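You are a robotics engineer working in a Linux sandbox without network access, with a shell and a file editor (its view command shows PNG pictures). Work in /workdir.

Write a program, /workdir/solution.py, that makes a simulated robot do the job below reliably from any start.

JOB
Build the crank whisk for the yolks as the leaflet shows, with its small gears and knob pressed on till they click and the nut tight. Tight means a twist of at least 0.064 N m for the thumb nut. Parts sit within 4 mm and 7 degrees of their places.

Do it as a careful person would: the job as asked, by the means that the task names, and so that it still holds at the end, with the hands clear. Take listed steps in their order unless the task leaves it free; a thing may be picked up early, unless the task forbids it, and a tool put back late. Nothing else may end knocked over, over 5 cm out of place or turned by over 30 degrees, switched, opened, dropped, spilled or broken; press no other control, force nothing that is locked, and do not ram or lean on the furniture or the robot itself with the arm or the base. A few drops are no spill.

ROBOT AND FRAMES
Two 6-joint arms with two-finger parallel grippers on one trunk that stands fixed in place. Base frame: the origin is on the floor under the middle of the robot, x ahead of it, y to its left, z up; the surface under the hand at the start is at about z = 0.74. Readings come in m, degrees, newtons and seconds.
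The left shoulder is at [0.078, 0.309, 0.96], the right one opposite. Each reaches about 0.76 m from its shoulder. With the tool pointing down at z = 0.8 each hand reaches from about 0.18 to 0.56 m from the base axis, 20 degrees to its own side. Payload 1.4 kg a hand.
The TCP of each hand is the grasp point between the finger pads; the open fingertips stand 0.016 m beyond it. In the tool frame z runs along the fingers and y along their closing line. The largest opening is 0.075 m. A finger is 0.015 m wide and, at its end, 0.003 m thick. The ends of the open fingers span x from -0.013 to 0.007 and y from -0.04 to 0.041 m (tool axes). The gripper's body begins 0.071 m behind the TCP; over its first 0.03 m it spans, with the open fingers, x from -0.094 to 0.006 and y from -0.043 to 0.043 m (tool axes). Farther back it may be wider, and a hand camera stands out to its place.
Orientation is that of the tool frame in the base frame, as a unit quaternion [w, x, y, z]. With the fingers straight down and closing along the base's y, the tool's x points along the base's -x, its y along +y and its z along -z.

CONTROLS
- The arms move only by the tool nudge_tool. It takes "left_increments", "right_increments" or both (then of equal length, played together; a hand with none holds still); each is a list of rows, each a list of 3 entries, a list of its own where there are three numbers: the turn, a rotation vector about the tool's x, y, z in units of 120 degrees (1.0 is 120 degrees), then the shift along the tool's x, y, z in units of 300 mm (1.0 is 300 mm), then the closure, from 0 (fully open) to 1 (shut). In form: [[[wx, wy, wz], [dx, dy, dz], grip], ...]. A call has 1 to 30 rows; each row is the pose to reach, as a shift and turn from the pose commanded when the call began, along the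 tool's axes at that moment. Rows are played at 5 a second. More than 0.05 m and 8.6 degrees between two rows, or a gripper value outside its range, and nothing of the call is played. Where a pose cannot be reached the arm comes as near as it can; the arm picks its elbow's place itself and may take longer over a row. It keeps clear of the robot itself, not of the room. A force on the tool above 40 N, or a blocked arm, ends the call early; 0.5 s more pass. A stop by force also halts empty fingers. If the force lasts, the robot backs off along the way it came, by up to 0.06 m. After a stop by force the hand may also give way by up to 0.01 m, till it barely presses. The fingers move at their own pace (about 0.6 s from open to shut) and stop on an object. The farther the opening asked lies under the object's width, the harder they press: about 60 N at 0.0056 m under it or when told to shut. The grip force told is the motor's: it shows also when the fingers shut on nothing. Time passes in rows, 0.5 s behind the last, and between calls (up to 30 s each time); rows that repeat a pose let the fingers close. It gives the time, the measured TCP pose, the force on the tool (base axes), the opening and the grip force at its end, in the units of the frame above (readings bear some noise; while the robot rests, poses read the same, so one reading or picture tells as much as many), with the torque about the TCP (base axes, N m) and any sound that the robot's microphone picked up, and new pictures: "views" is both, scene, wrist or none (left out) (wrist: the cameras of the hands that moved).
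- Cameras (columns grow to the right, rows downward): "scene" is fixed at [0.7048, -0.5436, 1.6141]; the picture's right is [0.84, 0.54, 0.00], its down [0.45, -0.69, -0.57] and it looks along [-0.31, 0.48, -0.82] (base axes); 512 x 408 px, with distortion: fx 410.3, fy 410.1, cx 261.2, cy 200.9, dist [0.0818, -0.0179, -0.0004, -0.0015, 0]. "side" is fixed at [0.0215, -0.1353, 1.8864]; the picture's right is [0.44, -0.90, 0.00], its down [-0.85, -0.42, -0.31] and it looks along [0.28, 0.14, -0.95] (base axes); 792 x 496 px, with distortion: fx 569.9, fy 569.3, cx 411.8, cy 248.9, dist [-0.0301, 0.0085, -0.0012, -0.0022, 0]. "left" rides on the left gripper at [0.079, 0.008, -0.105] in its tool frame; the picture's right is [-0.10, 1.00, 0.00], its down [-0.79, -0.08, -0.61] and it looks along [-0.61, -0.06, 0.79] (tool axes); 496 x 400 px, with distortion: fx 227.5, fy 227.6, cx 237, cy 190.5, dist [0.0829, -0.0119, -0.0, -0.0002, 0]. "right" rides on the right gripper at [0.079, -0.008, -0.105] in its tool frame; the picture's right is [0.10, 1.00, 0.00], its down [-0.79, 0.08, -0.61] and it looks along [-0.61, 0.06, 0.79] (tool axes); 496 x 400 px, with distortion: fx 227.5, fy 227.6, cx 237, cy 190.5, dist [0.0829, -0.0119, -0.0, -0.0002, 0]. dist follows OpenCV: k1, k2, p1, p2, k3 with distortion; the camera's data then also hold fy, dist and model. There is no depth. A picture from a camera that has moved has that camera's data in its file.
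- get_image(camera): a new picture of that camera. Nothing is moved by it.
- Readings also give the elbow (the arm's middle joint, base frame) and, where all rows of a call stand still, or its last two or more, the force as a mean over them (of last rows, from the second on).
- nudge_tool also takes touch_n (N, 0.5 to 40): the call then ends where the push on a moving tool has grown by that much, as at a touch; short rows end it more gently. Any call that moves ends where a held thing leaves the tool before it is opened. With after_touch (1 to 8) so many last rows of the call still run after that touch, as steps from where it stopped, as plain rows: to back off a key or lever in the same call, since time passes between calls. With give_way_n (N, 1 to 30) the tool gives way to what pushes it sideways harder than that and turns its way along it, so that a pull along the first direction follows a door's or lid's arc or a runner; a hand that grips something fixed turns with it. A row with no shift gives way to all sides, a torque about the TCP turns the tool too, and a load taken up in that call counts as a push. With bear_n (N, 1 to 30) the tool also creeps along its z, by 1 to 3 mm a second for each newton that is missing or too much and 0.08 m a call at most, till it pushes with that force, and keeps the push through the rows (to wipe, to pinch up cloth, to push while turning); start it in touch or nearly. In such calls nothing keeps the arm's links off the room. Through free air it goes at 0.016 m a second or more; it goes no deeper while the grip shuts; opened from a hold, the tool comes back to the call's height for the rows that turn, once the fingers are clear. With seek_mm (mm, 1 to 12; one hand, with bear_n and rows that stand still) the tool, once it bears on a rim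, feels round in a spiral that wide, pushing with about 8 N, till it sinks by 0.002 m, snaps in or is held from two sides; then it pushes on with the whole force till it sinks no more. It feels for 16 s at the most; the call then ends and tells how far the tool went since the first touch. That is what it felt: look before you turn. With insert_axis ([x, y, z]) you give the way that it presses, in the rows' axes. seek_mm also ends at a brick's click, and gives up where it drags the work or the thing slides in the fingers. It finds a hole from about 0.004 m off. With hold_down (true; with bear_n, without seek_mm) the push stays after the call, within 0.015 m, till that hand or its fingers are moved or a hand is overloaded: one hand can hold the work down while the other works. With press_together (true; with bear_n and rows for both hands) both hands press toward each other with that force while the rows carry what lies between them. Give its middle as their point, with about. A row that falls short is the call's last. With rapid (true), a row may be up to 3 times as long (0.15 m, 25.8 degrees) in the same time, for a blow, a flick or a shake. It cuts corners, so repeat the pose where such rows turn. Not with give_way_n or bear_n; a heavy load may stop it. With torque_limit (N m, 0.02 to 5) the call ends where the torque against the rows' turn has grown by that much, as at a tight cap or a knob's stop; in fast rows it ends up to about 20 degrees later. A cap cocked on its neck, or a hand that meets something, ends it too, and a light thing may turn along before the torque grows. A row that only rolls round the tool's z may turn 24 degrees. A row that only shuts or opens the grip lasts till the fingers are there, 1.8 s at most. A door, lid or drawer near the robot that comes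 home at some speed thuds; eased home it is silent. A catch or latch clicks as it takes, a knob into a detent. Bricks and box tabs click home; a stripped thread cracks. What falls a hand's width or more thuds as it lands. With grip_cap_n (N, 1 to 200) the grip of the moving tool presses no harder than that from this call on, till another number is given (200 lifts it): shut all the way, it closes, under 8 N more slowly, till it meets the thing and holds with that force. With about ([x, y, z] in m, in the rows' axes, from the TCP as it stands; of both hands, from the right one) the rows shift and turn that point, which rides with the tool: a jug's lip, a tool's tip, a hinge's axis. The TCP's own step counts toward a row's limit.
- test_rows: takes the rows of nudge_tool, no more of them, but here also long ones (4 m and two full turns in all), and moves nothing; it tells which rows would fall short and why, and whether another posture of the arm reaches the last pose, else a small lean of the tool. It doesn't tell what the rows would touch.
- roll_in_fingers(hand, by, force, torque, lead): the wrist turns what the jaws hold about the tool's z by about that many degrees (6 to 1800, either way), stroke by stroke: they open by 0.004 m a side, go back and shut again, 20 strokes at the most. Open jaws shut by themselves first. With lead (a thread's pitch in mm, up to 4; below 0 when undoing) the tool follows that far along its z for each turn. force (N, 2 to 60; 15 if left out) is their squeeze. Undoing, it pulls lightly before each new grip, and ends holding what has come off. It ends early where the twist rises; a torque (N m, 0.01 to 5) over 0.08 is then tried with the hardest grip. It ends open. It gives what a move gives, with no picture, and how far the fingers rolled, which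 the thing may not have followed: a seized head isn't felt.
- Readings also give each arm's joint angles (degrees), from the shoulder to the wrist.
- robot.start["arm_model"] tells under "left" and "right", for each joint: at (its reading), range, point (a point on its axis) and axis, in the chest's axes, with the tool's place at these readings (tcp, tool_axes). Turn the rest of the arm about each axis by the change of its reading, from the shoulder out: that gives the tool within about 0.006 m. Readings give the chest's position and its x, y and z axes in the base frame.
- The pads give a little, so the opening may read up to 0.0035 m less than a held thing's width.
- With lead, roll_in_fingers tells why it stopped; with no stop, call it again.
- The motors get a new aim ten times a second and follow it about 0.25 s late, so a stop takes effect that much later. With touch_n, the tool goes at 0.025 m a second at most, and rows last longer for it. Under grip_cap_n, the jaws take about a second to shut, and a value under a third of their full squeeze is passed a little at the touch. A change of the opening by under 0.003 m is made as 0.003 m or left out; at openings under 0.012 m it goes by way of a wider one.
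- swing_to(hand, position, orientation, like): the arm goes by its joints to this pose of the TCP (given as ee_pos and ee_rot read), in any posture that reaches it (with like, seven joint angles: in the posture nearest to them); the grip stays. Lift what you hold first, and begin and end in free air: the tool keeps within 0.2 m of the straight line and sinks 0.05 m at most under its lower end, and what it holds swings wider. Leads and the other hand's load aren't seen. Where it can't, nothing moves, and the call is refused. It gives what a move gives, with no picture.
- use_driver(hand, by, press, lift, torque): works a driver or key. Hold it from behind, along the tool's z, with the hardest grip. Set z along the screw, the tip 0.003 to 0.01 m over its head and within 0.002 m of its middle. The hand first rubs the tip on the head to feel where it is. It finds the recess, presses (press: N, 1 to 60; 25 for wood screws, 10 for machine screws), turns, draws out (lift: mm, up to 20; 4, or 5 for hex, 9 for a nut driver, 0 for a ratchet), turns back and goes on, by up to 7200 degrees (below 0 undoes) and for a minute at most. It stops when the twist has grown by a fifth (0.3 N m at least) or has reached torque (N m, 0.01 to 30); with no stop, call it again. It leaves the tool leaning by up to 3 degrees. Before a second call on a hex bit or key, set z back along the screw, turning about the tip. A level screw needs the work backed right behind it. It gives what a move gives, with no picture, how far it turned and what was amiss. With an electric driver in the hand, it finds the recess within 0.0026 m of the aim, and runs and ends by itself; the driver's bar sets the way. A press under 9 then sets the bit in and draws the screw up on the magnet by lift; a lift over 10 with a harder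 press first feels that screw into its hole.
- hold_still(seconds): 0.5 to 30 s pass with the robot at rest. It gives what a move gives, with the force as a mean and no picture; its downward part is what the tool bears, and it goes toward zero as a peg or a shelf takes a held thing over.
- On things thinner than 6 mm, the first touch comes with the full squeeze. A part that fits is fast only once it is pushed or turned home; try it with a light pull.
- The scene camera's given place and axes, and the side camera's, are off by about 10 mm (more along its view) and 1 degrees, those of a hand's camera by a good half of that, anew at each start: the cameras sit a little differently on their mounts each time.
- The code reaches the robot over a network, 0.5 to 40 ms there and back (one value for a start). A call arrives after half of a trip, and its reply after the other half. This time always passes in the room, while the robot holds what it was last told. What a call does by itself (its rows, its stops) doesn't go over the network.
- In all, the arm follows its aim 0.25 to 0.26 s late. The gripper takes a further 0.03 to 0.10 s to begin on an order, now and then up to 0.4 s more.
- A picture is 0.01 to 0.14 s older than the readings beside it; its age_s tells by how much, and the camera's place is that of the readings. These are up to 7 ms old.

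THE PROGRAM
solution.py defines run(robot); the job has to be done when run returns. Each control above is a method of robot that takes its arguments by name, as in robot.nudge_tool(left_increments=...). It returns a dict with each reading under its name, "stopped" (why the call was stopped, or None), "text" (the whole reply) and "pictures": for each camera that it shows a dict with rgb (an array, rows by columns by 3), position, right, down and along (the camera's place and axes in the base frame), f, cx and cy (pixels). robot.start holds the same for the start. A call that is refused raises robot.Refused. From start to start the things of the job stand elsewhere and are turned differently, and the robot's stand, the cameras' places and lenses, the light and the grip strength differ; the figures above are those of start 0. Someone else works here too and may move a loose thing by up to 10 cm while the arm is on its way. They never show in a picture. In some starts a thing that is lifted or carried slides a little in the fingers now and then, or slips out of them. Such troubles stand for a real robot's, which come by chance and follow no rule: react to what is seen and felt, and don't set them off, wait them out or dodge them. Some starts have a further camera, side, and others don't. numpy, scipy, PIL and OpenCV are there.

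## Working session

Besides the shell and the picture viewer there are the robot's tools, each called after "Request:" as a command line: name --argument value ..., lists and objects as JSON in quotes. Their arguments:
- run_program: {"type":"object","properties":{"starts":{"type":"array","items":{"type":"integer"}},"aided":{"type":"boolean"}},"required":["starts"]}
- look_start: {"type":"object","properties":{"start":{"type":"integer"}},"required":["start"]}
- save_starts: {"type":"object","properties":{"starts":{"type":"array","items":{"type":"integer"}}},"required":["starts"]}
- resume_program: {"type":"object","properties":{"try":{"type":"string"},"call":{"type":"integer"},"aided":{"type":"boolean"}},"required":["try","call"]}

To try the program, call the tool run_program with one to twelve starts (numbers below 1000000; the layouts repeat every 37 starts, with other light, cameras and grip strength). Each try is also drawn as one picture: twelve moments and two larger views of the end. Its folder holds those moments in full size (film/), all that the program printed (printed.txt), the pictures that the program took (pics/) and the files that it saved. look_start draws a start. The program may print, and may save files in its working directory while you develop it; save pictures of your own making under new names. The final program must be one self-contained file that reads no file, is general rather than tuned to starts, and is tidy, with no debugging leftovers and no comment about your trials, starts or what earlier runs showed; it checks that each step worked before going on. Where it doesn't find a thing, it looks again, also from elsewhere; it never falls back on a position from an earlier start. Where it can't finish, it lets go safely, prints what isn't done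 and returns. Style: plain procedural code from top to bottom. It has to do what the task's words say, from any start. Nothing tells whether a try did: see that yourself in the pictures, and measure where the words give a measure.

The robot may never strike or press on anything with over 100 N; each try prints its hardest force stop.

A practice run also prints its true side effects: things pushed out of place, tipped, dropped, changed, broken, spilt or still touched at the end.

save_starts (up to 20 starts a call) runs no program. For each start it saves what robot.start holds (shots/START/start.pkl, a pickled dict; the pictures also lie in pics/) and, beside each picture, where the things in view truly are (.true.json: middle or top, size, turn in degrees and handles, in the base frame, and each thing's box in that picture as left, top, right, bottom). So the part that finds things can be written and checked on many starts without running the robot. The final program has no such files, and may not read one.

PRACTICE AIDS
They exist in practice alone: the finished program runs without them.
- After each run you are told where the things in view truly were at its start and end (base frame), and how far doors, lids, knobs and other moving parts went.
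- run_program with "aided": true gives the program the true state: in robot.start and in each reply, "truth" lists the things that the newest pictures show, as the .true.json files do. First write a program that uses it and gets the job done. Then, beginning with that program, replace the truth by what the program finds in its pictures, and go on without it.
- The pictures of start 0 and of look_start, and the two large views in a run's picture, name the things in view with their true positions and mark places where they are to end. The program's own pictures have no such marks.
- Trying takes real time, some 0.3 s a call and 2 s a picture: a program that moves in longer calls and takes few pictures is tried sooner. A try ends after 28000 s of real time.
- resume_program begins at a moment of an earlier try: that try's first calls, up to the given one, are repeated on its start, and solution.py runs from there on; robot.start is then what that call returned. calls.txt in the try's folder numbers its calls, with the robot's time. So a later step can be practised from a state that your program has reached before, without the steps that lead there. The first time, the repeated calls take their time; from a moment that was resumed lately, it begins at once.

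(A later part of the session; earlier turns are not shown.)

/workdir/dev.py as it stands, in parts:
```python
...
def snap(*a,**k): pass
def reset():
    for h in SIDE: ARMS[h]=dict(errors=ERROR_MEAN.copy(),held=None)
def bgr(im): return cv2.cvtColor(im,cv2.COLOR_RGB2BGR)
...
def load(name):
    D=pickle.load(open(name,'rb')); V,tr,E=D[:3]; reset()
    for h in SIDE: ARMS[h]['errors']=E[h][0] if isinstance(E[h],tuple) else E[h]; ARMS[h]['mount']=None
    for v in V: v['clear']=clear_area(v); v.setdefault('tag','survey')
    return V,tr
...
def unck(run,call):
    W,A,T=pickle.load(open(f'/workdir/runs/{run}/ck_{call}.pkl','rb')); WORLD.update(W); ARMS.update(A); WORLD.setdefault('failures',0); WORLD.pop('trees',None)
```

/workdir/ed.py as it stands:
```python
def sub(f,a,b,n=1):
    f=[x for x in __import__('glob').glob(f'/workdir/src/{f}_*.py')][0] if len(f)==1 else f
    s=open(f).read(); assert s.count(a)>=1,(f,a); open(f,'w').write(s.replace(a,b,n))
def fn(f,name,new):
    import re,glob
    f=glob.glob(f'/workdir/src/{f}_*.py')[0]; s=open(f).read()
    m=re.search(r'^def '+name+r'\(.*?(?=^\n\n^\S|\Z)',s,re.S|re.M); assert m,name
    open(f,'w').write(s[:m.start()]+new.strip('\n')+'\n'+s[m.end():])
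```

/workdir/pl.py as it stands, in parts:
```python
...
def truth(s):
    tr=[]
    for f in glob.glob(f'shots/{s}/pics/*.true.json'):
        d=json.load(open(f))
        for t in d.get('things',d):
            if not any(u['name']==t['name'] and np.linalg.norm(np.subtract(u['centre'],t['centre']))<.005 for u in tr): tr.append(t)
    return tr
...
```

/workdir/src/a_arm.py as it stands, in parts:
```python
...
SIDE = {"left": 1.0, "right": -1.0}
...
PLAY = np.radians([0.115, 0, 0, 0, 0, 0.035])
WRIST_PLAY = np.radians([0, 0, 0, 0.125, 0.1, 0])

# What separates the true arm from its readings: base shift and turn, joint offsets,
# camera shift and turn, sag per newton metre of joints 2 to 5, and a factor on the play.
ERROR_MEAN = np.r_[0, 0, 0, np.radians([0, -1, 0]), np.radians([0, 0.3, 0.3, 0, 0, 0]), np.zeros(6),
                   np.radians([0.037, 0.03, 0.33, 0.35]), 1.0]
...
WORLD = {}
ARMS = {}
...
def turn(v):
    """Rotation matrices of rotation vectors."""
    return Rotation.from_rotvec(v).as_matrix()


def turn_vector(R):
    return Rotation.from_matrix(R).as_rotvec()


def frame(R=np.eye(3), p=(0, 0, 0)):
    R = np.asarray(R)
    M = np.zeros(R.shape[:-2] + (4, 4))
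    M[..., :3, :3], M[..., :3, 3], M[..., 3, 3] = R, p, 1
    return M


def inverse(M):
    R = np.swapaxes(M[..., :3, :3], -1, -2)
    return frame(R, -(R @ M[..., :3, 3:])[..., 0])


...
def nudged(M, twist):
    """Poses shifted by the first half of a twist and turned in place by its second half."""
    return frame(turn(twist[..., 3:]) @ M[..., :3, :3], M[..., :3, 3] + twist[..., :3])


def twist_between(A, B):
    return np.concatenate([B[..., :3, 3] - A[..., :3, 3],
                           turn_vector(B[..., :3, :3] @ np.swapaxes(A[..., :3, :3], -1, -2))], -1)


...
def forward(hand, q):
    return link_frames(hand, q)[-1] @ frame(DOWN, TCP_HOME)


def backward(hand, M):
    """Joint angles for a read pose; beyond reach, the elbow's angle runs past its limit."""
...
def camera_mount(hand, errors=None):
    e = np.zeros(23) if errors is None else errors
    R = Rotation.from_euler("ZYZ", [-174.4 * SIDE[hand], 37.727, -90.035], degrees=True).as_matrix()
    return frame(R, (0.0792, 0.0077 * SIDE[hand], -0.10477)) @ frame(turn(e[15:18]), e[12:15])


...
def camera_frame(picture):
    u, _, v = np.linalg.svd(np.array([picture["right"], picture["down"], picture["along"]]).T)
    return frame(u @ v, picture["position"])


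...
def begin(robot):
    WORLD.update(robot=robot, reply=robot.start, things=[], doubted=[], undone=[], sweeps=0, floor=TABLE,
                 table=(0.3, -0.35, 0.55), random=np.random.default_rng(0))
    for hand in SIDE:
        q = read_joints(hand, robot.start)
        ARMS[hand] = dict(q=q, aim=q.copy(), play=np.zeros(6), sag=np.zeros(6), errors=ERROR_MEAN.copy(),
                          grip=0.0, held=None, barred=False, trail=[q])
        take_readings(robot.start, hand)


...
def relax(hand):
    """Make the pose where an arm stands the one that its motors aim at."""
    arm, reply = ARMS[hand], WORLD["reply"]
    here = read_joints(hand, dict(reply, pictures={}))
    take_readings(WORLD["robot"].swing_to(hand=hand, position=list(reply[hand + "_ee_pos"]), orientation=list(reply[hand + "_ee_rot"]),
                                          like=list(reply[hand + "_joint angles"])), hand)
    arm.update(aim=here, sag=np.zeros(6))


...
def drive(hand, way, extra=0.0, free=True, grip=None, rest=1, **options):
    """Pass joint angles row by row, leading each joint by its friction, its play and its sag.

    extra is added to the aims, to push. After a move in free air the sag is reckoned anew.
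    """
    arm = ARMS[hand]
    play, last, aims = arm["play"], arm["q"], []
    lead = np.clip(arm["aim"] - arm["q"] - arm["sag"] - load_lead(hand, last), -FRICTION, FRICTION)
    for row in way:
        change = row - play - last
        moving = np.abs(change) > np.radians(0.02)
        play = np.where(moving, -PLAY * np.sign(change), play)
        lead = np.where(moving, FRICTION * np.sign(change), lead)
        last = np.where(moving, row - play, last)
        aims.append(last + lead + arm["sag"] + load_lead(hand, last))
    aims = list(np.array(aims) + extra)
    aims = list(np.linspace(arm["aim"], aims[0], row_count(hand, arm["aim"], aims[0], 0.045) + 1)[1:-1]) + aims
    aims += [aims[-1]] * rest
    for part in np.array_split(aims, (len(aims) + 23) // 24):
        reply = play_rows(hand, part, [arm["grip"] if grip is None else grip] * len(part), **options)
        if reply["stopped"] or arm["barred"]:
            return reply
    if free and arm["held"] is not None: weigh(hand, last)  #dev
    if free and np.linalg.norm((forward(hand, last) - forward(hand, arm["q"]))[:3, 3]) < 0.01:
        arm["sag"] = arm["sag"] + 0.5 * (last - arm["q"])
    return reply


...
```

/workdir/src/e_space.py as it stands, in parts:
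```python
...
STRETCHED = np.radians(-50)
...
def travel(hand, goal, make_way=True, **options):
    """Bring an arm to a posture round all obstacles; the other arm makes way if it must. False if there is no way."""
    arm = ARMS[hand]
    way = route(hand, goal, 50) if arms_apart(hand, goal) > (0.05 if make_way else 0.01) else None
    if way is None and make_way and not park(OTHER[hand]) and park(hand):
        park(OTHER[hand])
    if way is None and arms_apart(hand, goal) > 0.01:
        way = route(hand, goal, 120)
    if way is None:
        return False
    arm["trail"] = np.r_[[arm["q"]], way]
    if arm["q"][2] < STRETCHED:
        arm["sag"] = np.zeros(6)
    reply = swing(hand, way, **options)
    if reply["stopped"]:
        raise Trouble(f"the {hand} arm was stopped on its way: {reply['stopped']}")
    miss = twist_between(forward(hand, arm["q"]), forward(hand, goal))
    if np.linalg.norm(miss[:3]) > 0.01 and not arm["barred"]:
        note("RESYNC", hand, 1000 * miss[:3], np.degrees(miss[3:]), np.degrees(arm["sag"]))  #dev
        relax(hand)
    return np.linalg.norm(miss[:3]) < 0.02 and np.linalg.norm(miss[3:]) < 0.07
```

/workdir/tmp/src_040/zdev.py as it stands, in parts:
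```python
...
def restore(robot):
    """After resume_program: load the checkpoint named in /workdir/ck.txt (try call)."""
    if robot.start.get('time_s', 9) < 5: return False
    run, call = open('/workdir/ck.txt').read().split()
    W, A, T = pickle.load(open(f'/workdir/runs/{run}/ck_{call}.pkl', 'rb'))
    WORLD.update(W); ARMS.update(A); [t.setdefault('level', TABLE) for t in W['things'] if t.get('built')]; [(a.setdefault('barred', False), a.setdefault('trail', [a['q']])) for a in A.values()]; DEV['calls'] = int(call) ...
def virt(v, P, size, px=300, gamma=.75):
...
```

```bash
cd /workdir && cat > t91.py <<'EOF'
from dev import *
for f in sorted(glob.glob('shots/*/start.pkl'),key=lambda s:int(s.split('/')[1])):
    r=pickle.load(open(f,'rb')); out=[]
    for h in SIDE:
        w,x,y,z=r[h+'_ee_rot']; T=frame(Rotation.from_quat([x,y,z,w]).as_matrix(),r[h+'_ee_pos'])
        D=inverse(T)@camera_frame(r['pictures'][h])@inverse(camera_mount(h))
        out+=[1000*D[:3,3],np.degrees(turn_vector(D[:3,:3]))]
    print(f.split('/')[1],*out)
EOF
python t91.py; sed -n 1,88p src/b_calib.py
```

```text
0 [ 0.36  0.07 -0.12] [0.05 0.05 0.02] [-0.07  0.31  0.21] [ 0.02  0.07 -0.05]
1 [ 0.09  0.33 -0.  ] [-0.1   0.05  0.02] [ 0.53 -0.03  0.27] [-0.15  0.09  0.02]
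2 [0.21 0.06 0.25] [-0.16  0.01  0.16] [ 0.25 -0.42  0.1 ] [-0.09  0.03  0.22]
3 [0.69 0.12 0.44] [-0.14 -0.08  0.11] [-0.08 -0.44 -0.23] [-0.13  0.03  0.05]
4 [-0.09  0.2   0.05] [-0.04  0.05 -0.01] [0.08 0.12 0.09] [-0.07  0.07 -0.02]
5 [-0.02  0.14  0.06] [-0.12  0.03  0.06] [-0.11 -0.09 -0.33] [-0.07  0.03  0.07]
6 [-0.07 -0.34 -0.03] [ 0.   -0.06  0.16] [ 0.34 -0.14 -0.1 ] [ 0.07 -0.02  0.14]
7 [-0.1   0.17 -0.22] [-0.14  0.04  0.1 ] [-0.1  -0.15  0.33] [0.01 0.06 0.09]
8 [ 0.23 -0.15  0.17] [ 0.06 -0.05  0.05] [-0.12 -0.   -0.07] [ 0.09 -0.06  0.02]
9 [-0.21  0.01  0.01] [ 0.03 -0.1   0.01] [-0.13  0.1  -0.22] [ 0.11 -0.1   0.07]
10 [0.   0.27 0.09] [ 0.07 -0.04  0.01] [ 0.48  0.01 -0.18] [ 0.05 -0.09  0.04]
11 [ 0.1  -0.26  0.09] [0.01 0.06 0.12] [ 0.47 -0.54 -0.12] [-0.09  0.06  0.09]
12 [ 0.25  0.11 -0.05] [-0.03  0.1  -0.01] [0.24 0.53 0.02] [ 0.04  0.09 -0.05]
13 [-0.    0.05  0.09] [ 0.09 -0.01 -0.11] [-0.18 -0.24  0.01] [ 0.01  0.09 -0.11]
14 [-0.15  0.14  0.17] [ 0.03  0.11 -0.13] [-0.15  0.56 -0.16] [ 0.03 -0.01 -0.02]
15 [-0.15  0.4   0.18] [-0.18 -0.01  0.02] [ 0.05  0.28 -0.05] [-0.12 -0.02 -0.09]
16 [0.01 0.49 0.15] [-0.07 -0.01 -0.09] [0.51 0.18 0.13] [-0.04 -0.    0.05]
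17 [-0.17  0.11 -0.06] [-0.02  0.02  0.05] [ 0.17  0.35 -0.05] [ 0.07 -0.03  0.12]
18 [-0.06  0.03 -0.15] [ 0.   -0.07  0.05] [-0.26 -0.39  0.18] [ 0.06 -0.1  -0.01]
19 [0.04 0.02 0.04] [-0.04 -0.03 -0.06] [-0.28  0.29 -0.32] [-0.    0.01 -0.08]
20 [-0.28  0.3  -0.  ] [-0.11 -0.08 -0.1 ] [ 0.05  0.14 -0.26] [ 0.   -0.1  -0.04]
21 [-0.34  0.18 -0.26] [-0.   -0.1  -0.01] [-0.49  0.18 -0.1 ] [-0.02 -0.04  0.1 ]
22 [-0.13 -0.02 -0.25] [ 0.06 -0.15 -0.03] [-0.01 -0.33 -0.21] [ 0.02 -0.1   0.02]
23 [0.55 0.24 0.25] [-0.06 -0.02  0.04] [ 0.02 -0.36 -0.01] [-0.11  0.04 -0.01]
24 [-0.2   0.07  0.06] [ 0.07 -0.02  0.04] [-0.4  -0.52  0.05] [ 0.04  0.01 -0.03]
25 [-0.28  0.21  0.05] [-0.03 -0.05  0.08] [ 0.46 -0.05 -0.06] [-0.1   0.01  0.03]
26 [-0.06 -0.21 -0.07] [-0.04  0.02  0.11] [ 0.07 -0.68 -0.11] [ 0.08 -0.09  0.13]
27 [ 0.06  0.05 -0.01] [0.07 0.05 0.08] [ 0.02  0.14 -0.16] [0.02 0.06 0.05]
28 [0.09 0.1  0.08] [-0.02  0.06 -0.04] [ 0.33  0.   -0.05] [-0.06  0.07 -0.01]
29 [-0.05  0.04 -0.17] [ 0.01 -0.06 -0.  ] [0.05 0.27 0.1 ] [ 0.02 -0.08  0.01]
30 [ 0.15  0.03 -0.49] [-0.02  0.03 -0.01] [-0.2   0.19 -0.02] [0.01 0.01 0.01]
31 [ 0.02 -0.16 -0.14] [ 0.01 -0.03  0.09] [ 0.23 -0.27  0.11] [0.02 0.03 0.08]
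32 [-0.24  0.32  0.09] [-0.04  0.02 -0.02] [0.24 0.22 0.15] [-0.   -0.    0.02]
33 [0.12 0.11 0.06] [-0.01  0.08  0.14] [ 0.21 -0.43 -0.02] [ 0.01 -0.04  0.02]
34 [0.13 0.03 0.01] [-0.   -0.03 -0.01] [-0.23 -0.69 -0.  ] [ 0.06 -0.02  0.05]
35 [-0.07  0.17  0.02] [ 0.08 -0.1   0.  ] [-0.15 -0.2  -0.2 ] [ 0.01 -0.05 -0.04]
36 [-0.11  0.03 -0.14] [-0.02 -0.07 -0.01] [-0.03  0.26 -0.1 ] [-0.07 -0.1   0.12]
37 [-0.05  0.12 -0.21] [-0.01 -0.01 -0.05] [0.16 0.37 0.05] [-0.   -0.02  0.01]
38 [ 0.01  0.13 -0.07] [-0.06  0.   -0.08] [ 0.07  0.22 -0.  ] [-0.07 -0.02 -0.04]
39 [-0.21 -0.09 -0.01] [-0.01 -0.02  0.08] [ 0.22 -0.58 -0.36] [ 0.05 -0.01  0.02]
79 [ 0.22 -0.03  0.12] [-0.03  0.04  0.14] [ 0.51  0.32 -0.07] [0.01 0.06 0.18]
100 [-0.08  0.31  0.07] [-0.05  0.08  0.01] [-2.98  0.7   3.69] [-0.    0.02 -0.06]
104 [-0.19  0.06 -0.04] [0.02 0.   0.04] [-0.37  0.2  -0.11] [ 0.02 -0.04 -0.04]


# A finger's outline as its camera sees it (x, outward from the pad, z), and its convex pieces.
FINGER_OUTLINE = np.array([(6.34, 23.68, -52.46), (6.02, 7.42, -13.11), (5.77, 2.7, 14.32), (5.78, 0.14, 14.32),
                           (-4.7, -0.05, 14.35), (-18.17, 0.11, 0.15), (-40.43, 1.5, -25.84)]) / 1000
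FINGER_SECTIONS = np.array([(14.4, -4.8, 2.7), (0, -18.3, 5.2), (-13.1, -29.8, 7.4), (-26, -41, 12.8),
                            (-43, -60, 19.8), (-52.5, -80, 23.7), (-58, -94, 24.5), (-71, -94, 24.5)]) / 1000


def project(view, points):
    """Pixels of points given in the base frame."""
    lens, C = view["lens"], view["camera"]
    X = (points - C[:3, 3]) @ C[:3, :3]
    xy = X[..., :2] / np.maximum(X[..., 2:], 1e-3)
    r = np.minimum((xy * xy).sum(-1, keepdims=True), 3.0)
    k1, k2 = lens["dist"][:2]
    return xy * (1 + k1 * r + k2 * r * r) * (lens["f"], lens["fy"]) + (lens["cx"], lens["cy"])


def rays(view, pixels):
    """Directions in the base frame of the rays through pixels."""
    lens = view["lens"]
    seen = (np.asarray(pixels, float) - (lens["cx"], lens["cy"])) / (lens["f"], lens["fy"])
    xy, (k1, k2) = seen, lens["dist"][:2]
    for _ in range(8):
        r = (xy * xy).sum(-1, keepdims=True)
        xy = seen / (1 + k1 * r + k2 * r * r)
    return unit(np.concatenate([xy, np.ones_like(xy[..., :1])], -1)) @ view["camera"][:3, :3].T


def on_level(view, pixels, z):
    d, eye = rays(view, pixels), view["camera"][:3, 3]
    return eye + d * (z - eye[2]) / np.minimum(d[..., 2:], -1e-3)


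def sample(image, pixels):
    pixels = np.asarray(pixels, np.float32)
    flat = pixels.reshape(-1, 2)
    padded = np.pad(flat, ((0, 1024 - len(flat) % 1024), (0, 0)))
    values = cv2.remap(image, padded.reshape(-1, 1024, 2), None, cv2.INTER_LINEAR)
    return values.reshape((-1,) + image.shape[2:])[:len(flat)].reshape(pixels.shape[:-1] + image.shape[2:])


def finger_piece(k, side, gap, depth=1.0):
    """Corners of the k-th slice of a finger, no farther back than depth."""
    return np.array([(x, side * (gap / 2 + y), z) for z, back, thick in FINGER_SECTIONS[k:k + 2]
                     for x in (0.006, max(back, -depth)) for y in (0, thick)])


def clear_area(view, margin=2, depth=1.0):
    """1 where the picture is not covered by the hand's own gripper."""
    own = dict(lens=view["lens"], camera=inverse(view["tool"]) @ view["camera"])
    pieces = [finger_piece(k, side, view["gap"], depth) for k in range(7) for side in (-1, 1)]
    pieces.append([(x, y, z) for x in (-0.09, 0.008) for y in (-0.052, 0.052) for z in (-0.11, -0.075)])
    reach = max(0.026 + view["gap"] / 2, 0.04)
    pieces.append([(x, y, z) for x in (-0.02, 0.008) for y in (-reach, reach) for z in (-0.08, -0.062)])
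    mask = np.zeros(view["rgb"].shape[:2], np.uint8)
    for corners in map(np.array, pieces):
        pixels = project(own, ((corners[:, None] + corners[None]) / 2).reshape(-1, 3))
        cv2.fillConvexPoly(mask, cv2.convexHull(np.round(pixels).astype(np.int32)), 1)
    mask = cv2.dilate(mask, cv2.getStructuringElement(cv2.MORPH_ELLIPSE, (2 * margin + 1, 2 * margin + 1)))
    mask[:2] = mask[-2:] = mask[:, :2] = mask[:, -2:] = 1
    return 1 - mask.astype(np.float32)


def make_view(hand, picture):
    arm = ARMS[hand]
    view = dict(hand=hand, rgb=picture["rgb"], lens={k: picture[k] for k in ("f", "fy", "cx", "cy", "dist")},
                q=arm["q"].copy(), play=arm["play"].copy(), gap=arm["gap"])
    locate_view(view)
    return view


def locate_view(view):
    hand = view["hand"]
    view["tool"] = true_tool(hand, view["q"], view["play"])
    view["camera"] = view["tool"] @ camera_mount(hand, ARMS[hand]["errors"])
    view["clear"] = clear_area(view, 2 if "mount" in ARMS[hand] else 14)


def look(hand):
    """A new picture of a hand's camera, with its true pose."""
    reply = WORLD["robot"].get_image(camera=hand)
    ARMS[hand]["q"] = read_joints(hand, reply)
    listen(reply)
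    return make_view(hand, reply["pictures"][hand])
```

Request:
save_starts --starts '[200,201,202,203,204,205,206,207,208,209,210,211,212,213,214,215,216,217,218,219]'

```text
shots/200: start.pkl, pics/000_scene.true.json, pics/000_right.true.json, pics/000_left.true.json, pics/000_side.true.json
shots/201: start.pkl, pics/000_scene.true.json, pics/000_right.true.json, pics/000_left.true.json, pics/000_side.true.json
shots/202: start.pkl, pics/000_scene.true.json, pics/000_right.true.json, pics/000_left.true.json, pics/000_side.true.json
shots/203: start.pkl, pics/000_scene.true.json, pics/000_right.true.json, pics/000_left.true.json, pics/000_side.true.json
shots/204: start.pkl, pics/000_scene.true.json, pics/000_right.true.json, pics/000_left.true.json, pics/000_side.true.json
shots/205: start.pkl, pics/000_scene.true.json, pics/000_right.true.json, pics/000_left.true.json, pics/000_side.true.json
shots/206: start.pkl, pics/000_scene.true.json, pics/000_right.true.json, pics/000_left.true.json, pics/000_side.true.json
shots/207: start.pkl, pics/000_scene.true.json, pics/000_right.true.json, pics/000_left.true.json, pics/000_side.true.json
shots/208: start.pkl, pics/000_scene.true.json, pics/000_right.true.json, pics/000_left.true.json, pics/000_side.true.json
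shots/209: start.pkl, pics/000_scene.true.json, pics/000_right.true.json, pics/000_left.true.json, pics/000_side.true.json
shots/210: start.pkl, pics/000_scene.true.json, pics/000_right.true.json, pics/000_left.true.json, pics/000_side.true.json
shots/211: start.pkl, pics/000_scene.true.json, pics/000_right.true.json, pics/000_left.true.json, pics/000_side.true.json
shots/212: start.pkl, pics/000_scene.true.json, pics/000_right.true.json, pics/000_left.true.json, pics/000_side.true.json
shots/213: start.pkl, pics/000_scene.true.json, pics/000_right.true.json, pics/000_left.true.json, pics/000_side.true.json
shots/214: start.pkl, pics/000_scene.true.json, pics/000_right.true.json, pics/000_left.true.json, pics/000_side.true.json
shots/215: start.pkl, pics/000_scene.true.json, pics/000_right.true.json, pics/000_left.true.json, pics/000_side.true.json
shots/216: start.pkl, pics/000_scene.true.json, pics/000_right.true.json, pics/000_left.true.json, pics/000_side.true.json
shots/217: start.pkl, pics/000_scene.true.json, pics/000_right.true.json, pics/000_left.true.json, pics/000_side.true.json
shots/218: start.pkl, pics/000_scene.true.json, pics/000_right.true.json, pics/000_left.true.json, pics/000_side.true.json
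shots/219: start.pkl, pics/000_scene.true.json, pics/000_right.true.json, pics/000_left.true.json, pics/000_side.true.json
```

Request:
save_starts --starts '[220,221,222,223,224,225,226,227,228,229,230,231,232,233,234,235,236,237,238,239]'

```text
shots/220: start.pkl, pics/000_scene.true.json, pics/000_right.true.json, pics/000_left.true.json, pics/000_side.true.json
shots/221: start.pkl, pics/000_scene.true.json, pics/000_right.true.json, pics/000_left.true.json, pics/000_side.true.json
shots/222: start.pkl, pics/000_scene.true.json, pics/000_right.true.json, pics/000_left.true.json, pics/000_side.true.json
shots/223: start.pkl, pics/000_scene.true.json, pics/000_right.true.json, pics/000_left.true.json, pics/000_side.true.json
shots/224: start.pkl, pics/000_scene.true.json, pics/000_right.true.json, pics/000_left.true.json, pics/000_side.true.json
shots/225: start.pkl, pics/000_scene.true.json, pics/000_right.true.json, pics/000_left.true.json, pics/000_side.true.json
shots/226: start.pkl, pics/000_scene.true.json, pics/000_right.true.json, pics/000_left.true.json, pics/000_side.true.json
shots/227: start.pkl, pics/000_scene.true.json, pics/000_right.true.json, pics/000_left.true.json, pics/000_side.true.json
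shots/228: start.pkl, pics/000_scene.true.json, pics/000_right.true.json, pics/000_left.true.json, pics/000_side.true.json
shots/229: start.pkl, pics/000_scene.true.json, pics/000_right.true.json, pics/000_left.true.json, pics/000_side.true.json
shots/230: start.pkl, pics/000_scene.true.json, pics/000_right.true.json, pics/000_left.true.json, pics/000_side.true.json
shots/231: start.pkl, pics/000_scene.true.json, pics/000_right.true.json, pics/000_left.true.json, pics/000_side.true.json
shots/232: start.pkl, pics/000_scene.true.json, pics/000_right.true.json, pics/000_left.true.json, pics/000_side.true.json
shots/233: start.pkl, pics/000_scene.true.json, pics/000_right.true.json, pics/000_left.true.json, pics/000_side.true.json
shots/234: start.pkl, pics/000_scene.true.json, pics/000_right.true.json, pics/000_left.true.json, pics/000_side.true.json
shots/235: start.pkl, pics/000_scene.true.json, pics/000_right.true.json, pics/000_left.true.json, pics/000_side.true.json
shots/236: start.pkl, pics/000_scene.true.json, pics/000_right.true.json, pics/000_left.true.json, pics/000_side.true.json
shots/237: start.pkl, pics/000_scene.true.json, pics/000_right.true.json, pics/000_left.true.json, pics/000_side.true.json
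shots/238: start.pkl, pics/000_scene.true.json, pics/000_right.true.json, pics/000_left.true.json, pics/000_side.true.json
shots/239: start.pkl, pics/000_scene.true.json, pics/000_right.true.json, pics/000_left.true.json, pics/000_side.true.json
```

Request:
save_starts --starts '[900001,812345,700777,654321,500500,432101,333333,250001,123456,99999,54321,31415,20202,10001,5003,3001,2002,1001,777,555]'

```text
shots/900001: start.pkl, pics/000_scene.true.json, pics/000_right.true.json, pics/000_left.true.json, pics/000_side.true.json
shots/812345: start.pkl, pics/000_scene.true.json, pics/000_right.true.json, pics/000_left.true.json, pics/000_side.true.json
shots/700777: start.pkl, pics/000_scene.true.json, pics/000_right.true.json, pics/000_left.true.json, pics/000_side.true.json
shots/654321: start.pkl, pics/000_scene.true.json, pics/000_right.true.json, pics/000_left.true.json, pics/000_side.true.json
shots/500500: start.pkl, pics/000_scene.true.json, pics/000_right.true.json, pics/000_left.true.json, pics/000_side.true.json
shots/432101: start.pkl, pics/000_scene.true.json, pics/000_right.true.json, pics/000_left.true.json, pics/000_side.true.json
shots/333333: start.pkl, pics/000_scene.true.json, pics/000_right.true.json, pics/000_left.true.json, pics/000_side.true.json
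shots/250001: start.pkl, pics/000_scene.true.json, pics/000_right.true.json, pics/000_left.true.json, pics/000_side.true.json
shots/123456: start.pkl, pics/000_scene.true.json, pics/000_right.true.json, pics/000_left.true.json, pics/000_side.true.json
shots/99999: start.pkl, pics/000_scene.true.json, pics/000_right.true.json, pics/000_left.true.json, pics/000_side.true.json
shots/54321: start.pkl, pics/000_scene.true.json, pics/000_right.true.json, pics/000_left.true.json, pics/000_side.true.json
shots/31415: start.pkl, pics/000_scene.true.json, pics/000_right.true.json, pics/000_left.true.json, pics/000_side.true.json
shots/20202: start.pkl, pics/000_scene.true.json, pics/000_right.true.json, pics/000_left.true.json, pics/000_side.true.json
shots/10001: start.pkl, pics/000_scene.true.json, pics/000_right.true.json, pics/000_left.true.json, pics/000_side.true.json
shots/5003: start.pkl, pics/000_scene.true.json, pics/000_right.true.json, pics/000_left.true.json, pics/000_side.true.json
shots/3001: start.pkl, pics/000_scene.true.json, pics/000_right.true.json, pics/000_left.true.json, pics/000_side.true.json
shots/2002: start.pkl, pics/000_scene.true.json, pics/000_right.true.json, pics/000_left.true.json, pics/000_side.true.json
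shots/1001: start.pkl, pics/000_scene.true.json, pics/000_right.true.json, pics/000_left.true.json, pics/000_side.true.json
shots/777: start.pkl, pics/000_scene.true.json, pics/000_right.true.json, pics/000_left.true.json, pics/000_side.true.json
shots/555: start.pkl, pics/000_scene.true.json, pics/000_right.true.json, pics/000_left.true.json, pics/000_side.true.json
```

```bash
cd /workdir && cat > t91.py <<'EOF'
from dev import *
rows=[]
for f in sorted(glob.glob('shots/*/start.pkl'),key=lambda s:int(s.split('/')[1])):
    r=pickle.load(open(f,'rb')); out=[]; n=int(f.split('/')[1])
    for h in SIDE:
        w,x,y,z=r[h+'_ee_rot']; T=frame(Rotation.from_quat([x,y,z,w]).as_matrix(),r[h+'_ee_pos']); p=r['pictures'][h]
        D=inverse(camera_mount(h))@inverse(T)@camera_frame(p)
        a,b=1000*D[:3,3],np.degrees(turn_vector(D[:3,:3]))
        if np.linalg.norm(a)>.8 or np.linalg.norm(b)>.3: print(n,h,a,b,p['f'],p['rgb'].shape,p['dist'])
        q=np.degrees(backward(h,T)); J=r[h+'_joint angles']
        rows.append(np.r_[n,p['f'],p['fy'],p['cx'],p['cy'],p['dist'],p['rgb'].shape[:2],q[0]-J[0],q[1]-J[1],q[2]+90-J[3],r['chest position'],r[h+'_finger_gap'],T[:3,3]*(1,SIDE[h],1)])
rows=np.array(rows); np.set_printoptions(precision=4)
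for name,sel in (('low',rows[:,0]<40),('high',rows[:,0]>=40)):
    print(name,sel.sum()); print(rows[sel].min(0)[1:]); print(rows[sel].max(0)[1:])
EOF
python t91.py
```

```text
3 left [-0.07 -0.97 -0.07] [-0.06  0.05  0.18] 227.5 (400, 496, 3) [ 0.08 -0.01 -0.   -0.    0.  ]
100 right [0.31 0.2  4.78] [ 0.02  0.04 -0.05] 227.5 (400, 496, 3) [ 0.08 -0.01 -0.   -0.    0.  ]
217 left [ 0.08 -0.64  2.44] [-0.06  0.08  0.12] 227.5 (400, 496, 3) [ 0.08 -0.01 -0.   -0.    0.  ]
220 left [-0.15 -0.22  5.29] [-0.11  0.    0.13] 227.5 (400, 496, 3) [ 0.08 -0.01 -0.   -0.    0.  ]
222 right [-0.32 -0.12  5.63] [-0.07 -0.18  0.  ] 227.5 (400, 496, 3) [ 0.08 -0.01 -0.   -0.    0.  ]
229 left [ 0.17 -7.34 -0.19] [0.08 0.04 0.08] 227.5 (400, 496, 3) [ 0.08 -0.01 -0.   -0.    0.  ]
235 right [-0.79 -0.07  0.17] [0.1  0.06 0.02] 227.5 (400, 496, 3) [ 0.08 -0.01 -0.   -0.    0.  ]
2002 right [-0.81  0.23 -0.18] [-0.01  0.14 -0.04] 227.5 (400, 496, 3) [ 0.08 -0.01 -0.   -0.    0.  ]
700777 right [-0.38 -4.15  0.06] [ 0.    0.04 -0.06] 227.5 (400, 496, 3) [ 0.08 -0.01 -0.   -0.    0.  ]
low 80
[227.5    227.6    237.     190.5      0.0829  -0.0119  -0.      -0.0002   0.     400.     496.     -86.5638  -0.1473  -0.1334  -0.0002  -0.0003   0.9597   0.0749
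   0.2296   0.0259   0.9778]
[227.5    227.6    237.     190.5      0.0829  -0.0119  -0.      -0.0002   0.     400.     496.      83.8209   0.135    0.123    0.0003   0.0002   0.9604   0.0751
   0.3311   0.4952   1.0333]
high 126
[227.5    227.6    237.     190.5      0.0829  -0.0119  -0.      -0.0002   0.     400.     496.     -87.4124  -0.1395  -0.1456  -0.0002  -0.0002   0.9598   0.0749
   0.2312   0.0338   0.9773]
[227.5    227.6    237.     190.5      0.0829  -0.0119  -0.      -0.0002   0.     400.     496.      80.8542   0.1254   0.1531   0.0003   0.0002   0.9603   0.0752
   0.3567   0.5002   1.0308]
```

```bash
cd /workdir && cp -r src tmp/src_043 && cat ed.py && grep -n "camera_mount" src/[a-z]_*.py src/zdev.py | cut -c1-170 && cat > t92.py <<'EOF'
from dev import *
rows=[]
for f in sorted(glob.glob('shots/*/start.pkl'),key=lambda s:int(s.split('/')[1])):
    r=pickle.load(open(f,'rb')); n=int(f.split('/')[1])
    for k,h in enumerate(SIDE):
        im=r['pictures'][h]['rgb'].astype(np.float32); g=im.mean(-1)
        hp=g-cv2.GaussianBlur(g,(0,0),1.0); noise=1.48*np.median(np.abs(hp))
        gr=np.hypot(cv2.Sobel(g,cv2.CV_32F,1,0),cv2.Sobel(g,cv2.CV_32F,0,1)); g2=cv2.GaussianBlur(g,(0,0),1.5); gr2=np.hypot(cv2.Sobel(g2,cv2.CV_32F,1,0),cv2.Sobel(g2,cv2.CV_32F,0,1))
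        m=gr2>np.percentile(gr2,99)
        rows.append((n,k,np.percentile(g,75),(im.max(-1)>250).mean(),noise,gr[m].mean()/gr2[m].mean(),noise/np.percentile(g,75)*100))
rows=np.array(rows)
for c,name in ((2,'bright'),(3,'saturated'),(4,'noise'),(5,'sharp'),(6,'rel noise')):
    o=np.argsort(rows[:,c]); print(name,[(int(rows[i,0]),round(rows[i,c],2)) for i in o[:8]],'...',[(int(rows[i,0]),round(rows[i,c],2)) for i in o[-8:]])
EOF
python t92.py | sed 's/np.float64//g'
```

```text
def sub(f,a,b,n=1):
    f=[x for x in __import__('glob').glob(f'/workdir/src/{f}_*.py')][0] if len(f)==1 else f
    s=open(f).read(); assert s.count(a)>=1,(f,a); open(f,'w').write(s.replace(a,b,n))
def fn(f,name,new):
    import re,glob
    f=glob.glob(f'/workdir/src/{f}_*.py')[0]; s=open(f).read()
    m=re.search(r'^def '+name+r'\(.*?(?=^\n\n^\S|\Z)',s,re.S|re.M); assert m,name
    open(f,'w').write(s[:m.start()]+new.strip('\n')+'\n'+s[m.end():])
src/a_arm.py:177:def camera_mount(hand, errors=None):
src/a_arm.py:205:        return backward(hand, camera_frame(picture) @ inverse(camera_mount(hand)))
src/b_calib.py:77:    view["camera"] = view["tool"] @ camera_mount(hand, ARMS[hand]["errors"])
src/b_calib.py:102:        return project(dict(lens=views[0]["lens"], camera=camera_mount(hand, np.r_[np.zeros(12), mount])), at)
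src/b_calib.py:213:                poses = [true_tool(hand, q[mine], play[mine], e + d) @ camera_mount(hand, e + d)
src/g_look.py:18:    q = rough_joints(hand, frame(R, points - np.einsum("nij,nj->ni", R, sight + camera_mount(hand)[:3, 3])))
src/g_look.py:20:    return q, true_tool(hand, q) @ camera_mount(hand, ARMS[hand]["errors"])
src/g_look.py:184:        mount = camera_mount(view["hand"], ARMS[view["hand"]]["errors"])
src/j_seat.py:132:    distance = np.linalg.norm((tool(hand) - tool(watcher) @ camera_mount(watcher))[:3, 3])
src/j_seat.py:193:    peer([OTHER[hand]], points, distance, 30, near @ camera_mount(hand), thing, beside)
bright [(24, (100.0)), (233, (100.0)), (32, (101.67)), (123456, (102.67)), (79, (103.67)), (209, (104.67)), (223, (106.33)), (333333, (107.0))] ... [(235, (176.33)), (229, (177.67)), (5, (181.67)), (3001, (184.0)), (8, (189.0)), (1, (196.67)), (216, (201.33)), (812345, (214.0))]
saturated [(0, (0.0)), (3, (0.0)), (3, (0.0)), (4, (0.0)), (6, (0.0)), (12, (0.0)), (23, (0.0)), (16, (0.0))] ... [(221, (0.02)), (205, (0.02)), (30, (0.03)), (6, (0.03)), (8, (0.03)), (27, (0.05)), (216, (0.1)), (812345, (0.25))]
noise [(333333, (0.71)), (4, (0.72)), (220, (0.74)), (36, (0.76)), (3, (0.77)), (209, (0.78)), (228, (0.78)), (36, (0.78))] ... [(2, (2.02)), (204, (2.02)), (79, (2.05)), (217, (2.06)), (212, (2.09)), (237, (2.12)), (500500, (2.15)), (220, (2.27))]
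sharp [(555, (1.38)), (221, (1.39)), (4, (1.41)), (31415, (1.41)), (15, (1.41)), (123456, (1.42)), (209, (1.42)), (15, (1.43))] ... [(234, (1.86)), (226, (1.87)), (206, (1.88)), (213, (1.9)), (234, (1.9)), (22, (1.93)), (23, (1.93)), (21, (1.94))]
rel noise [(1, (0.41)), (5, (0.43)), (4, (0.44)), (18, (0.45)), (3001, (0.47)), (228, (0.48)), (0, (0.49)), (220, (0.5))] ... [(24, (1.54)), (654321, (1.57)), (237, (1.57)), (10001, (1.64)), (104, (1.65)), (215, (1.71)), (500500, (1.75)), (79, (1.98))]
```

```bash
cd /workdir && cat > p1.py <<'EOF'
from ed import *
fn('a','camera_mount','''
def camera_mount(hand, errors=None):
    """Where a camera sits on its hand: as the robot gives it or, with errors, in truth."""
    e = np.zeros(23) if errors is None else errors
    return ARMS[hand]["given"] @ frame(turn(e[15:18]), e[12:15])
''')
fn('a','read_joints','''
def read_pose(hand, reply):
    w, x, y, z = reply[hand + "_ee_rot"]
    return frame(Rotation.from_quat([x, y, z, w]).as_matrix(), reply[hand + "_ee_pos"])


def given_mount(hand, reply):
    """The place that the robot gives for a camera on its hand: the usual one, unless it differs beyond the noise."""
    R = Rotation.from_euler("ZYZ", [-174.4 * SIDE[hand], 37.727, -90.035], degrees=True).as_matrix()
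    usual = frame(R, (0.0792, 0.0077 * SIDE[hand], -0.10477))
    change = twist_between(usual, inverse(read_pose(hand, reply)) @ camera_frame(reply["pictures"][hand]))
    return nudged(usual, change * np.repeat(np.linalg.norm(change.reshape(2, 3), axis=1) > (0.001, 0.007), 3))


def read_joints(hand, reply):
    """The motor angles in a reply; a camera's place tells them more finely than the tool's pose does."""
    picture = reply["pictures"].get(hand)
    if picture is not None:
        return backward(hand, camera_frame(picture) @ inverse(camera_mount(hand)))
    return backward(hand, read_pose(hand, reply))
''')
sub('a','''        q = read_joints(hand, robot.start)
        ARMS[hand] = dict(q=q, aim=q.copy(), play=np.zeros(6), sag=np.zeros(6), errors=ERROR_MEAN.copy(),
                          grip=0.0, held=None, barred=False, trail=[q])
''','''        ARMS[hand] = dict(given=given_mount(hand, robot.start), errors=ERROR_MEAN.copy())
        q = read_joints(hand, robot.start)
        ARMS[hand].update(q=q, aim=q.copy(), play=np.zeros(6), sag=np.zeros(6), grip=0.0, held=None, barred=False, trail=[q])
''')
sub('a','''    here = read_joints(hand, dict(reply, pictures={}))
''','''    here = backward(hand, read_pose(hand, reply))
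''')
sub('a','''    if free and np.linalg.norm((forward(hand, last) - forward(hand, arm["q"]))[:3, 3]) < 0.01:
        arm["sag"] = arm["sag"] + 0.5 * (last - arm["q"])
''','''    sag = arm["sag"] + 0.5 * (last - arm["q"])
    if free and np.abs(sag).max() < MOST_SAG and np.linalg.norm((forward(hand, last) - forward(hand, arm["q"]))[:3, 3]) < 0.01:
        arm["sag"] = sag
''')
sub('a','''WRIST_PLAY = np.radians([0, 0, 0, 0.125, 0.1, 0])
''','''WRIST_PLAY = np.radians([0, 0, 0, 0.125, 0.1, 0])
MOST_SAG = np.radians(5)
''')
sub('e','''    if arm["q"][2] < STRETCHED:
''','''    if arm["q"][2] < STRETCHED or arm["barred"] or abs(arm["sag"][2]) > MOST_SAG / 2:
''')
sub('/workdir/src/zdev.py',"(a.setdefault('barred', False), a.setdefault('trail', [a['q']])) for a in A.values()]","(a.setdefault('barred', False), a.setdefault('trail', [a['q']]), a.setdefault('given', G[h])) for h, a in A.items()]")
sub('/workdir/src/zdev.py',"    WORLD.update(W); ARMS.update(A);","    G = {h: ARMS[h]['given'] for h in SIDE}; WORLD.update(W); ARMS.update(A);")
sub('/workdir/dev.py',"def reset():\n    for h in SIDE: ARMS[h]=dict(errors=ERROR_MEAN.copy(),held=None)","def usual(h): return frame(Rotation.from_euler('ZYZ',[-174.4*SIDE[h],37.727,-90.035],degrees=True).as_matrix(),(0.0792,0.0077*SIDE[h],-0.10477))\ndef reset():\n    for h in SIDE: ARMS[h]=dict(errors=ERROR_MEAN.copy(),held=None,given=usual(h))\nreset()")
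sub('/workdir/dev.py',"WORLD.pop('trees',None)","WORLD.pop('trees',None); [ARMS[h].setdefault('given',usual(h)) for h in SIDE]")
EOF
python p1.py && cat > t93.py <<'EOF'
from dev import *
class R: pass
for n in (0,3,100,217,220,222,229,700777):
    r=R(); r.start=pickle.load(open(f'shots/{n}/start.pkl','rb')); begin(r)
    print(n,[1000*(ARMS[h]['given']-usual(h))[:3,3] for h in SIDE],[1000*(forward(h,ARMS[h]['q'])-read_pose(h,r.start))[:3,3] for h in SIDE])
# sag statistics in checkpoints
S=[]
for f in glob.glob('runs/043_start*/ck_*.pkl')+glob.glob('runs/040_start*/ck_*.pkl'):
    W,A,T=pickle.load(open(f,'rb')); S+=[np.degrees(a['sag']) for a in A.values()]
S=np.abs(S); print(np.percentile(S,[50,90,99,99.7],axis=0))
EOF
python t93.py; for n in 100 217 220 222 229 700777 812345 216 500500 555; do echo -n "$n:$((n%37)) "; done; sed -n 104,135p src/b_calib.py
```

```text
0 [array([0., 0., 0.]), array([0., 0., 0.])] [array([-0.36,  0.07,  0.13]), array([ 0.07,  0.31, -0.21])]
3 [array([0., 0., 0.]), array([0., 0., 0.])] [array([-0.69,  0.12, -0.44]), array([ 0.08, -0.43,  0.23])]
100 [array([0., 0., 0.]), array([-3.04,  0.61,  3.66])] [array([ 0.08,  0.31, -0.07]), array([-0.05,  0.09, -0.03])]
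217 [array([-0.99, -0.02,  2.32]), array([0., 0., 0.])] [array([0.13, 0.17, 0.09]), array([-0.34, -0.22, -0.13])]
220 [array([-3.03, -0.44,  4.32]), array([0., 0., 0.])] [array([ 0.19, -0.01,  0.14]), array([ 0.27, -0.25,  0.29])]
222 [array([0., 0., 0.]), array([-3.37,  0.  ,  4.52])] [array([ 0.01, -0.08, -0.01]), array([ 0.17, -0.38,  0.1 ])]
229 [array([5.87, 0.74, 4.34]), array([0., 0., 0.])] [array([-0.14,  0.1 , -0.12]), array([-0.09, -0.39,  0.07])]
700777 [array([0., 0., 0.]), array([ 3.19, -0.69,  2.59])] [array([-0.52,  0.23,  0.16]), array([-0.01,  0.1 , -0.  ])]
[[0.09 0.12 0.17 0.18 0.1  0.11]
 [0.24 0.33 0.51 0.54 0.25 0.3 ]
 [0.5  0.91 1.27 1.05 0.42 0.59]
 [0.56 1.33 1.8  1.92 0.52 1.07]]
100:26 217:32 220:35 222:0 229:7 700777:34 812345:10 216:31 500500:1 555:0     mount = start = ARMS[hand]["errors"][12:18]
    prior = np.diag(np.array([2e-3] * 3 + [0.01] * 3) ** -2.0)
    for reach in (9, 6, 4, 3, 2, 2):
        spots = pixels(mount)
        along = unit(pixels(mount, points + 1e-4 * tangents) - spots)
        normals = np.c_[-along[:, 1], along[:, 0]] * sides
        offsets = np.arange(-reach - 2, reach + 2.01, 0.1)
        rise = gaussian_filter1d(sample(grey, spots[:, None] + normals[:, None] * offsets[:, None]), 7, 1, order=1)
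        miss = offsets[20:-20][rise[:, 20:-20].argmax(1)]
        J = np.stack([((pixels(mount + d) - spots) * normals).sum(1) / 1e-6 for d in 1e-6 * np.eye(6)], 1)
        weight = 1 / (0.25 + (3 * miss / reach) ** 2 / 2)
        normal = J.T @ (J * weight[:, None])
        mount = mount + np.linalg.solve(normal + prior, J.T @ (miss * weight) + prior @ (start - mount))
    ARMS[hand]["mount"] = mount, normal
    return float(np.median(np.abs(miss)))


def table_features(view):
    """Features of the bare table top in a picture laid flat, as rays in the camera's frame."""
    C = view["camera"]
    height = C[2, 3] - TABLE
    step = height / 260
    axis = step * np.arange(-450, 450)
    grid = np.stack(np.broadcast_arrays(C[0, 3] + axis[None], C[1, 3] + axis[:, None], TABLE), -1)
    coarse = grid[::10, ::10]
    seen = sample(view["clear"], project(view, coarse)) > 0.99
    seen &= np.linalg.norm(coarse - C[:3, 3], axis=-1) < 2 * height
    rows, columns = np.nonzero(seen)
    if len(rows) < 30:
        return None
    grid = grid[10 * rows.min():10 * rows.max() + 10, 10 * columns.min():10 * columns.max() + 10]
    pixels = project(view, grid)
```

```bash
cd /workdir && ./build.sh src/zdev.py && rm -f ck.txt nut.txt
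```

```text
3018 solution.py
```

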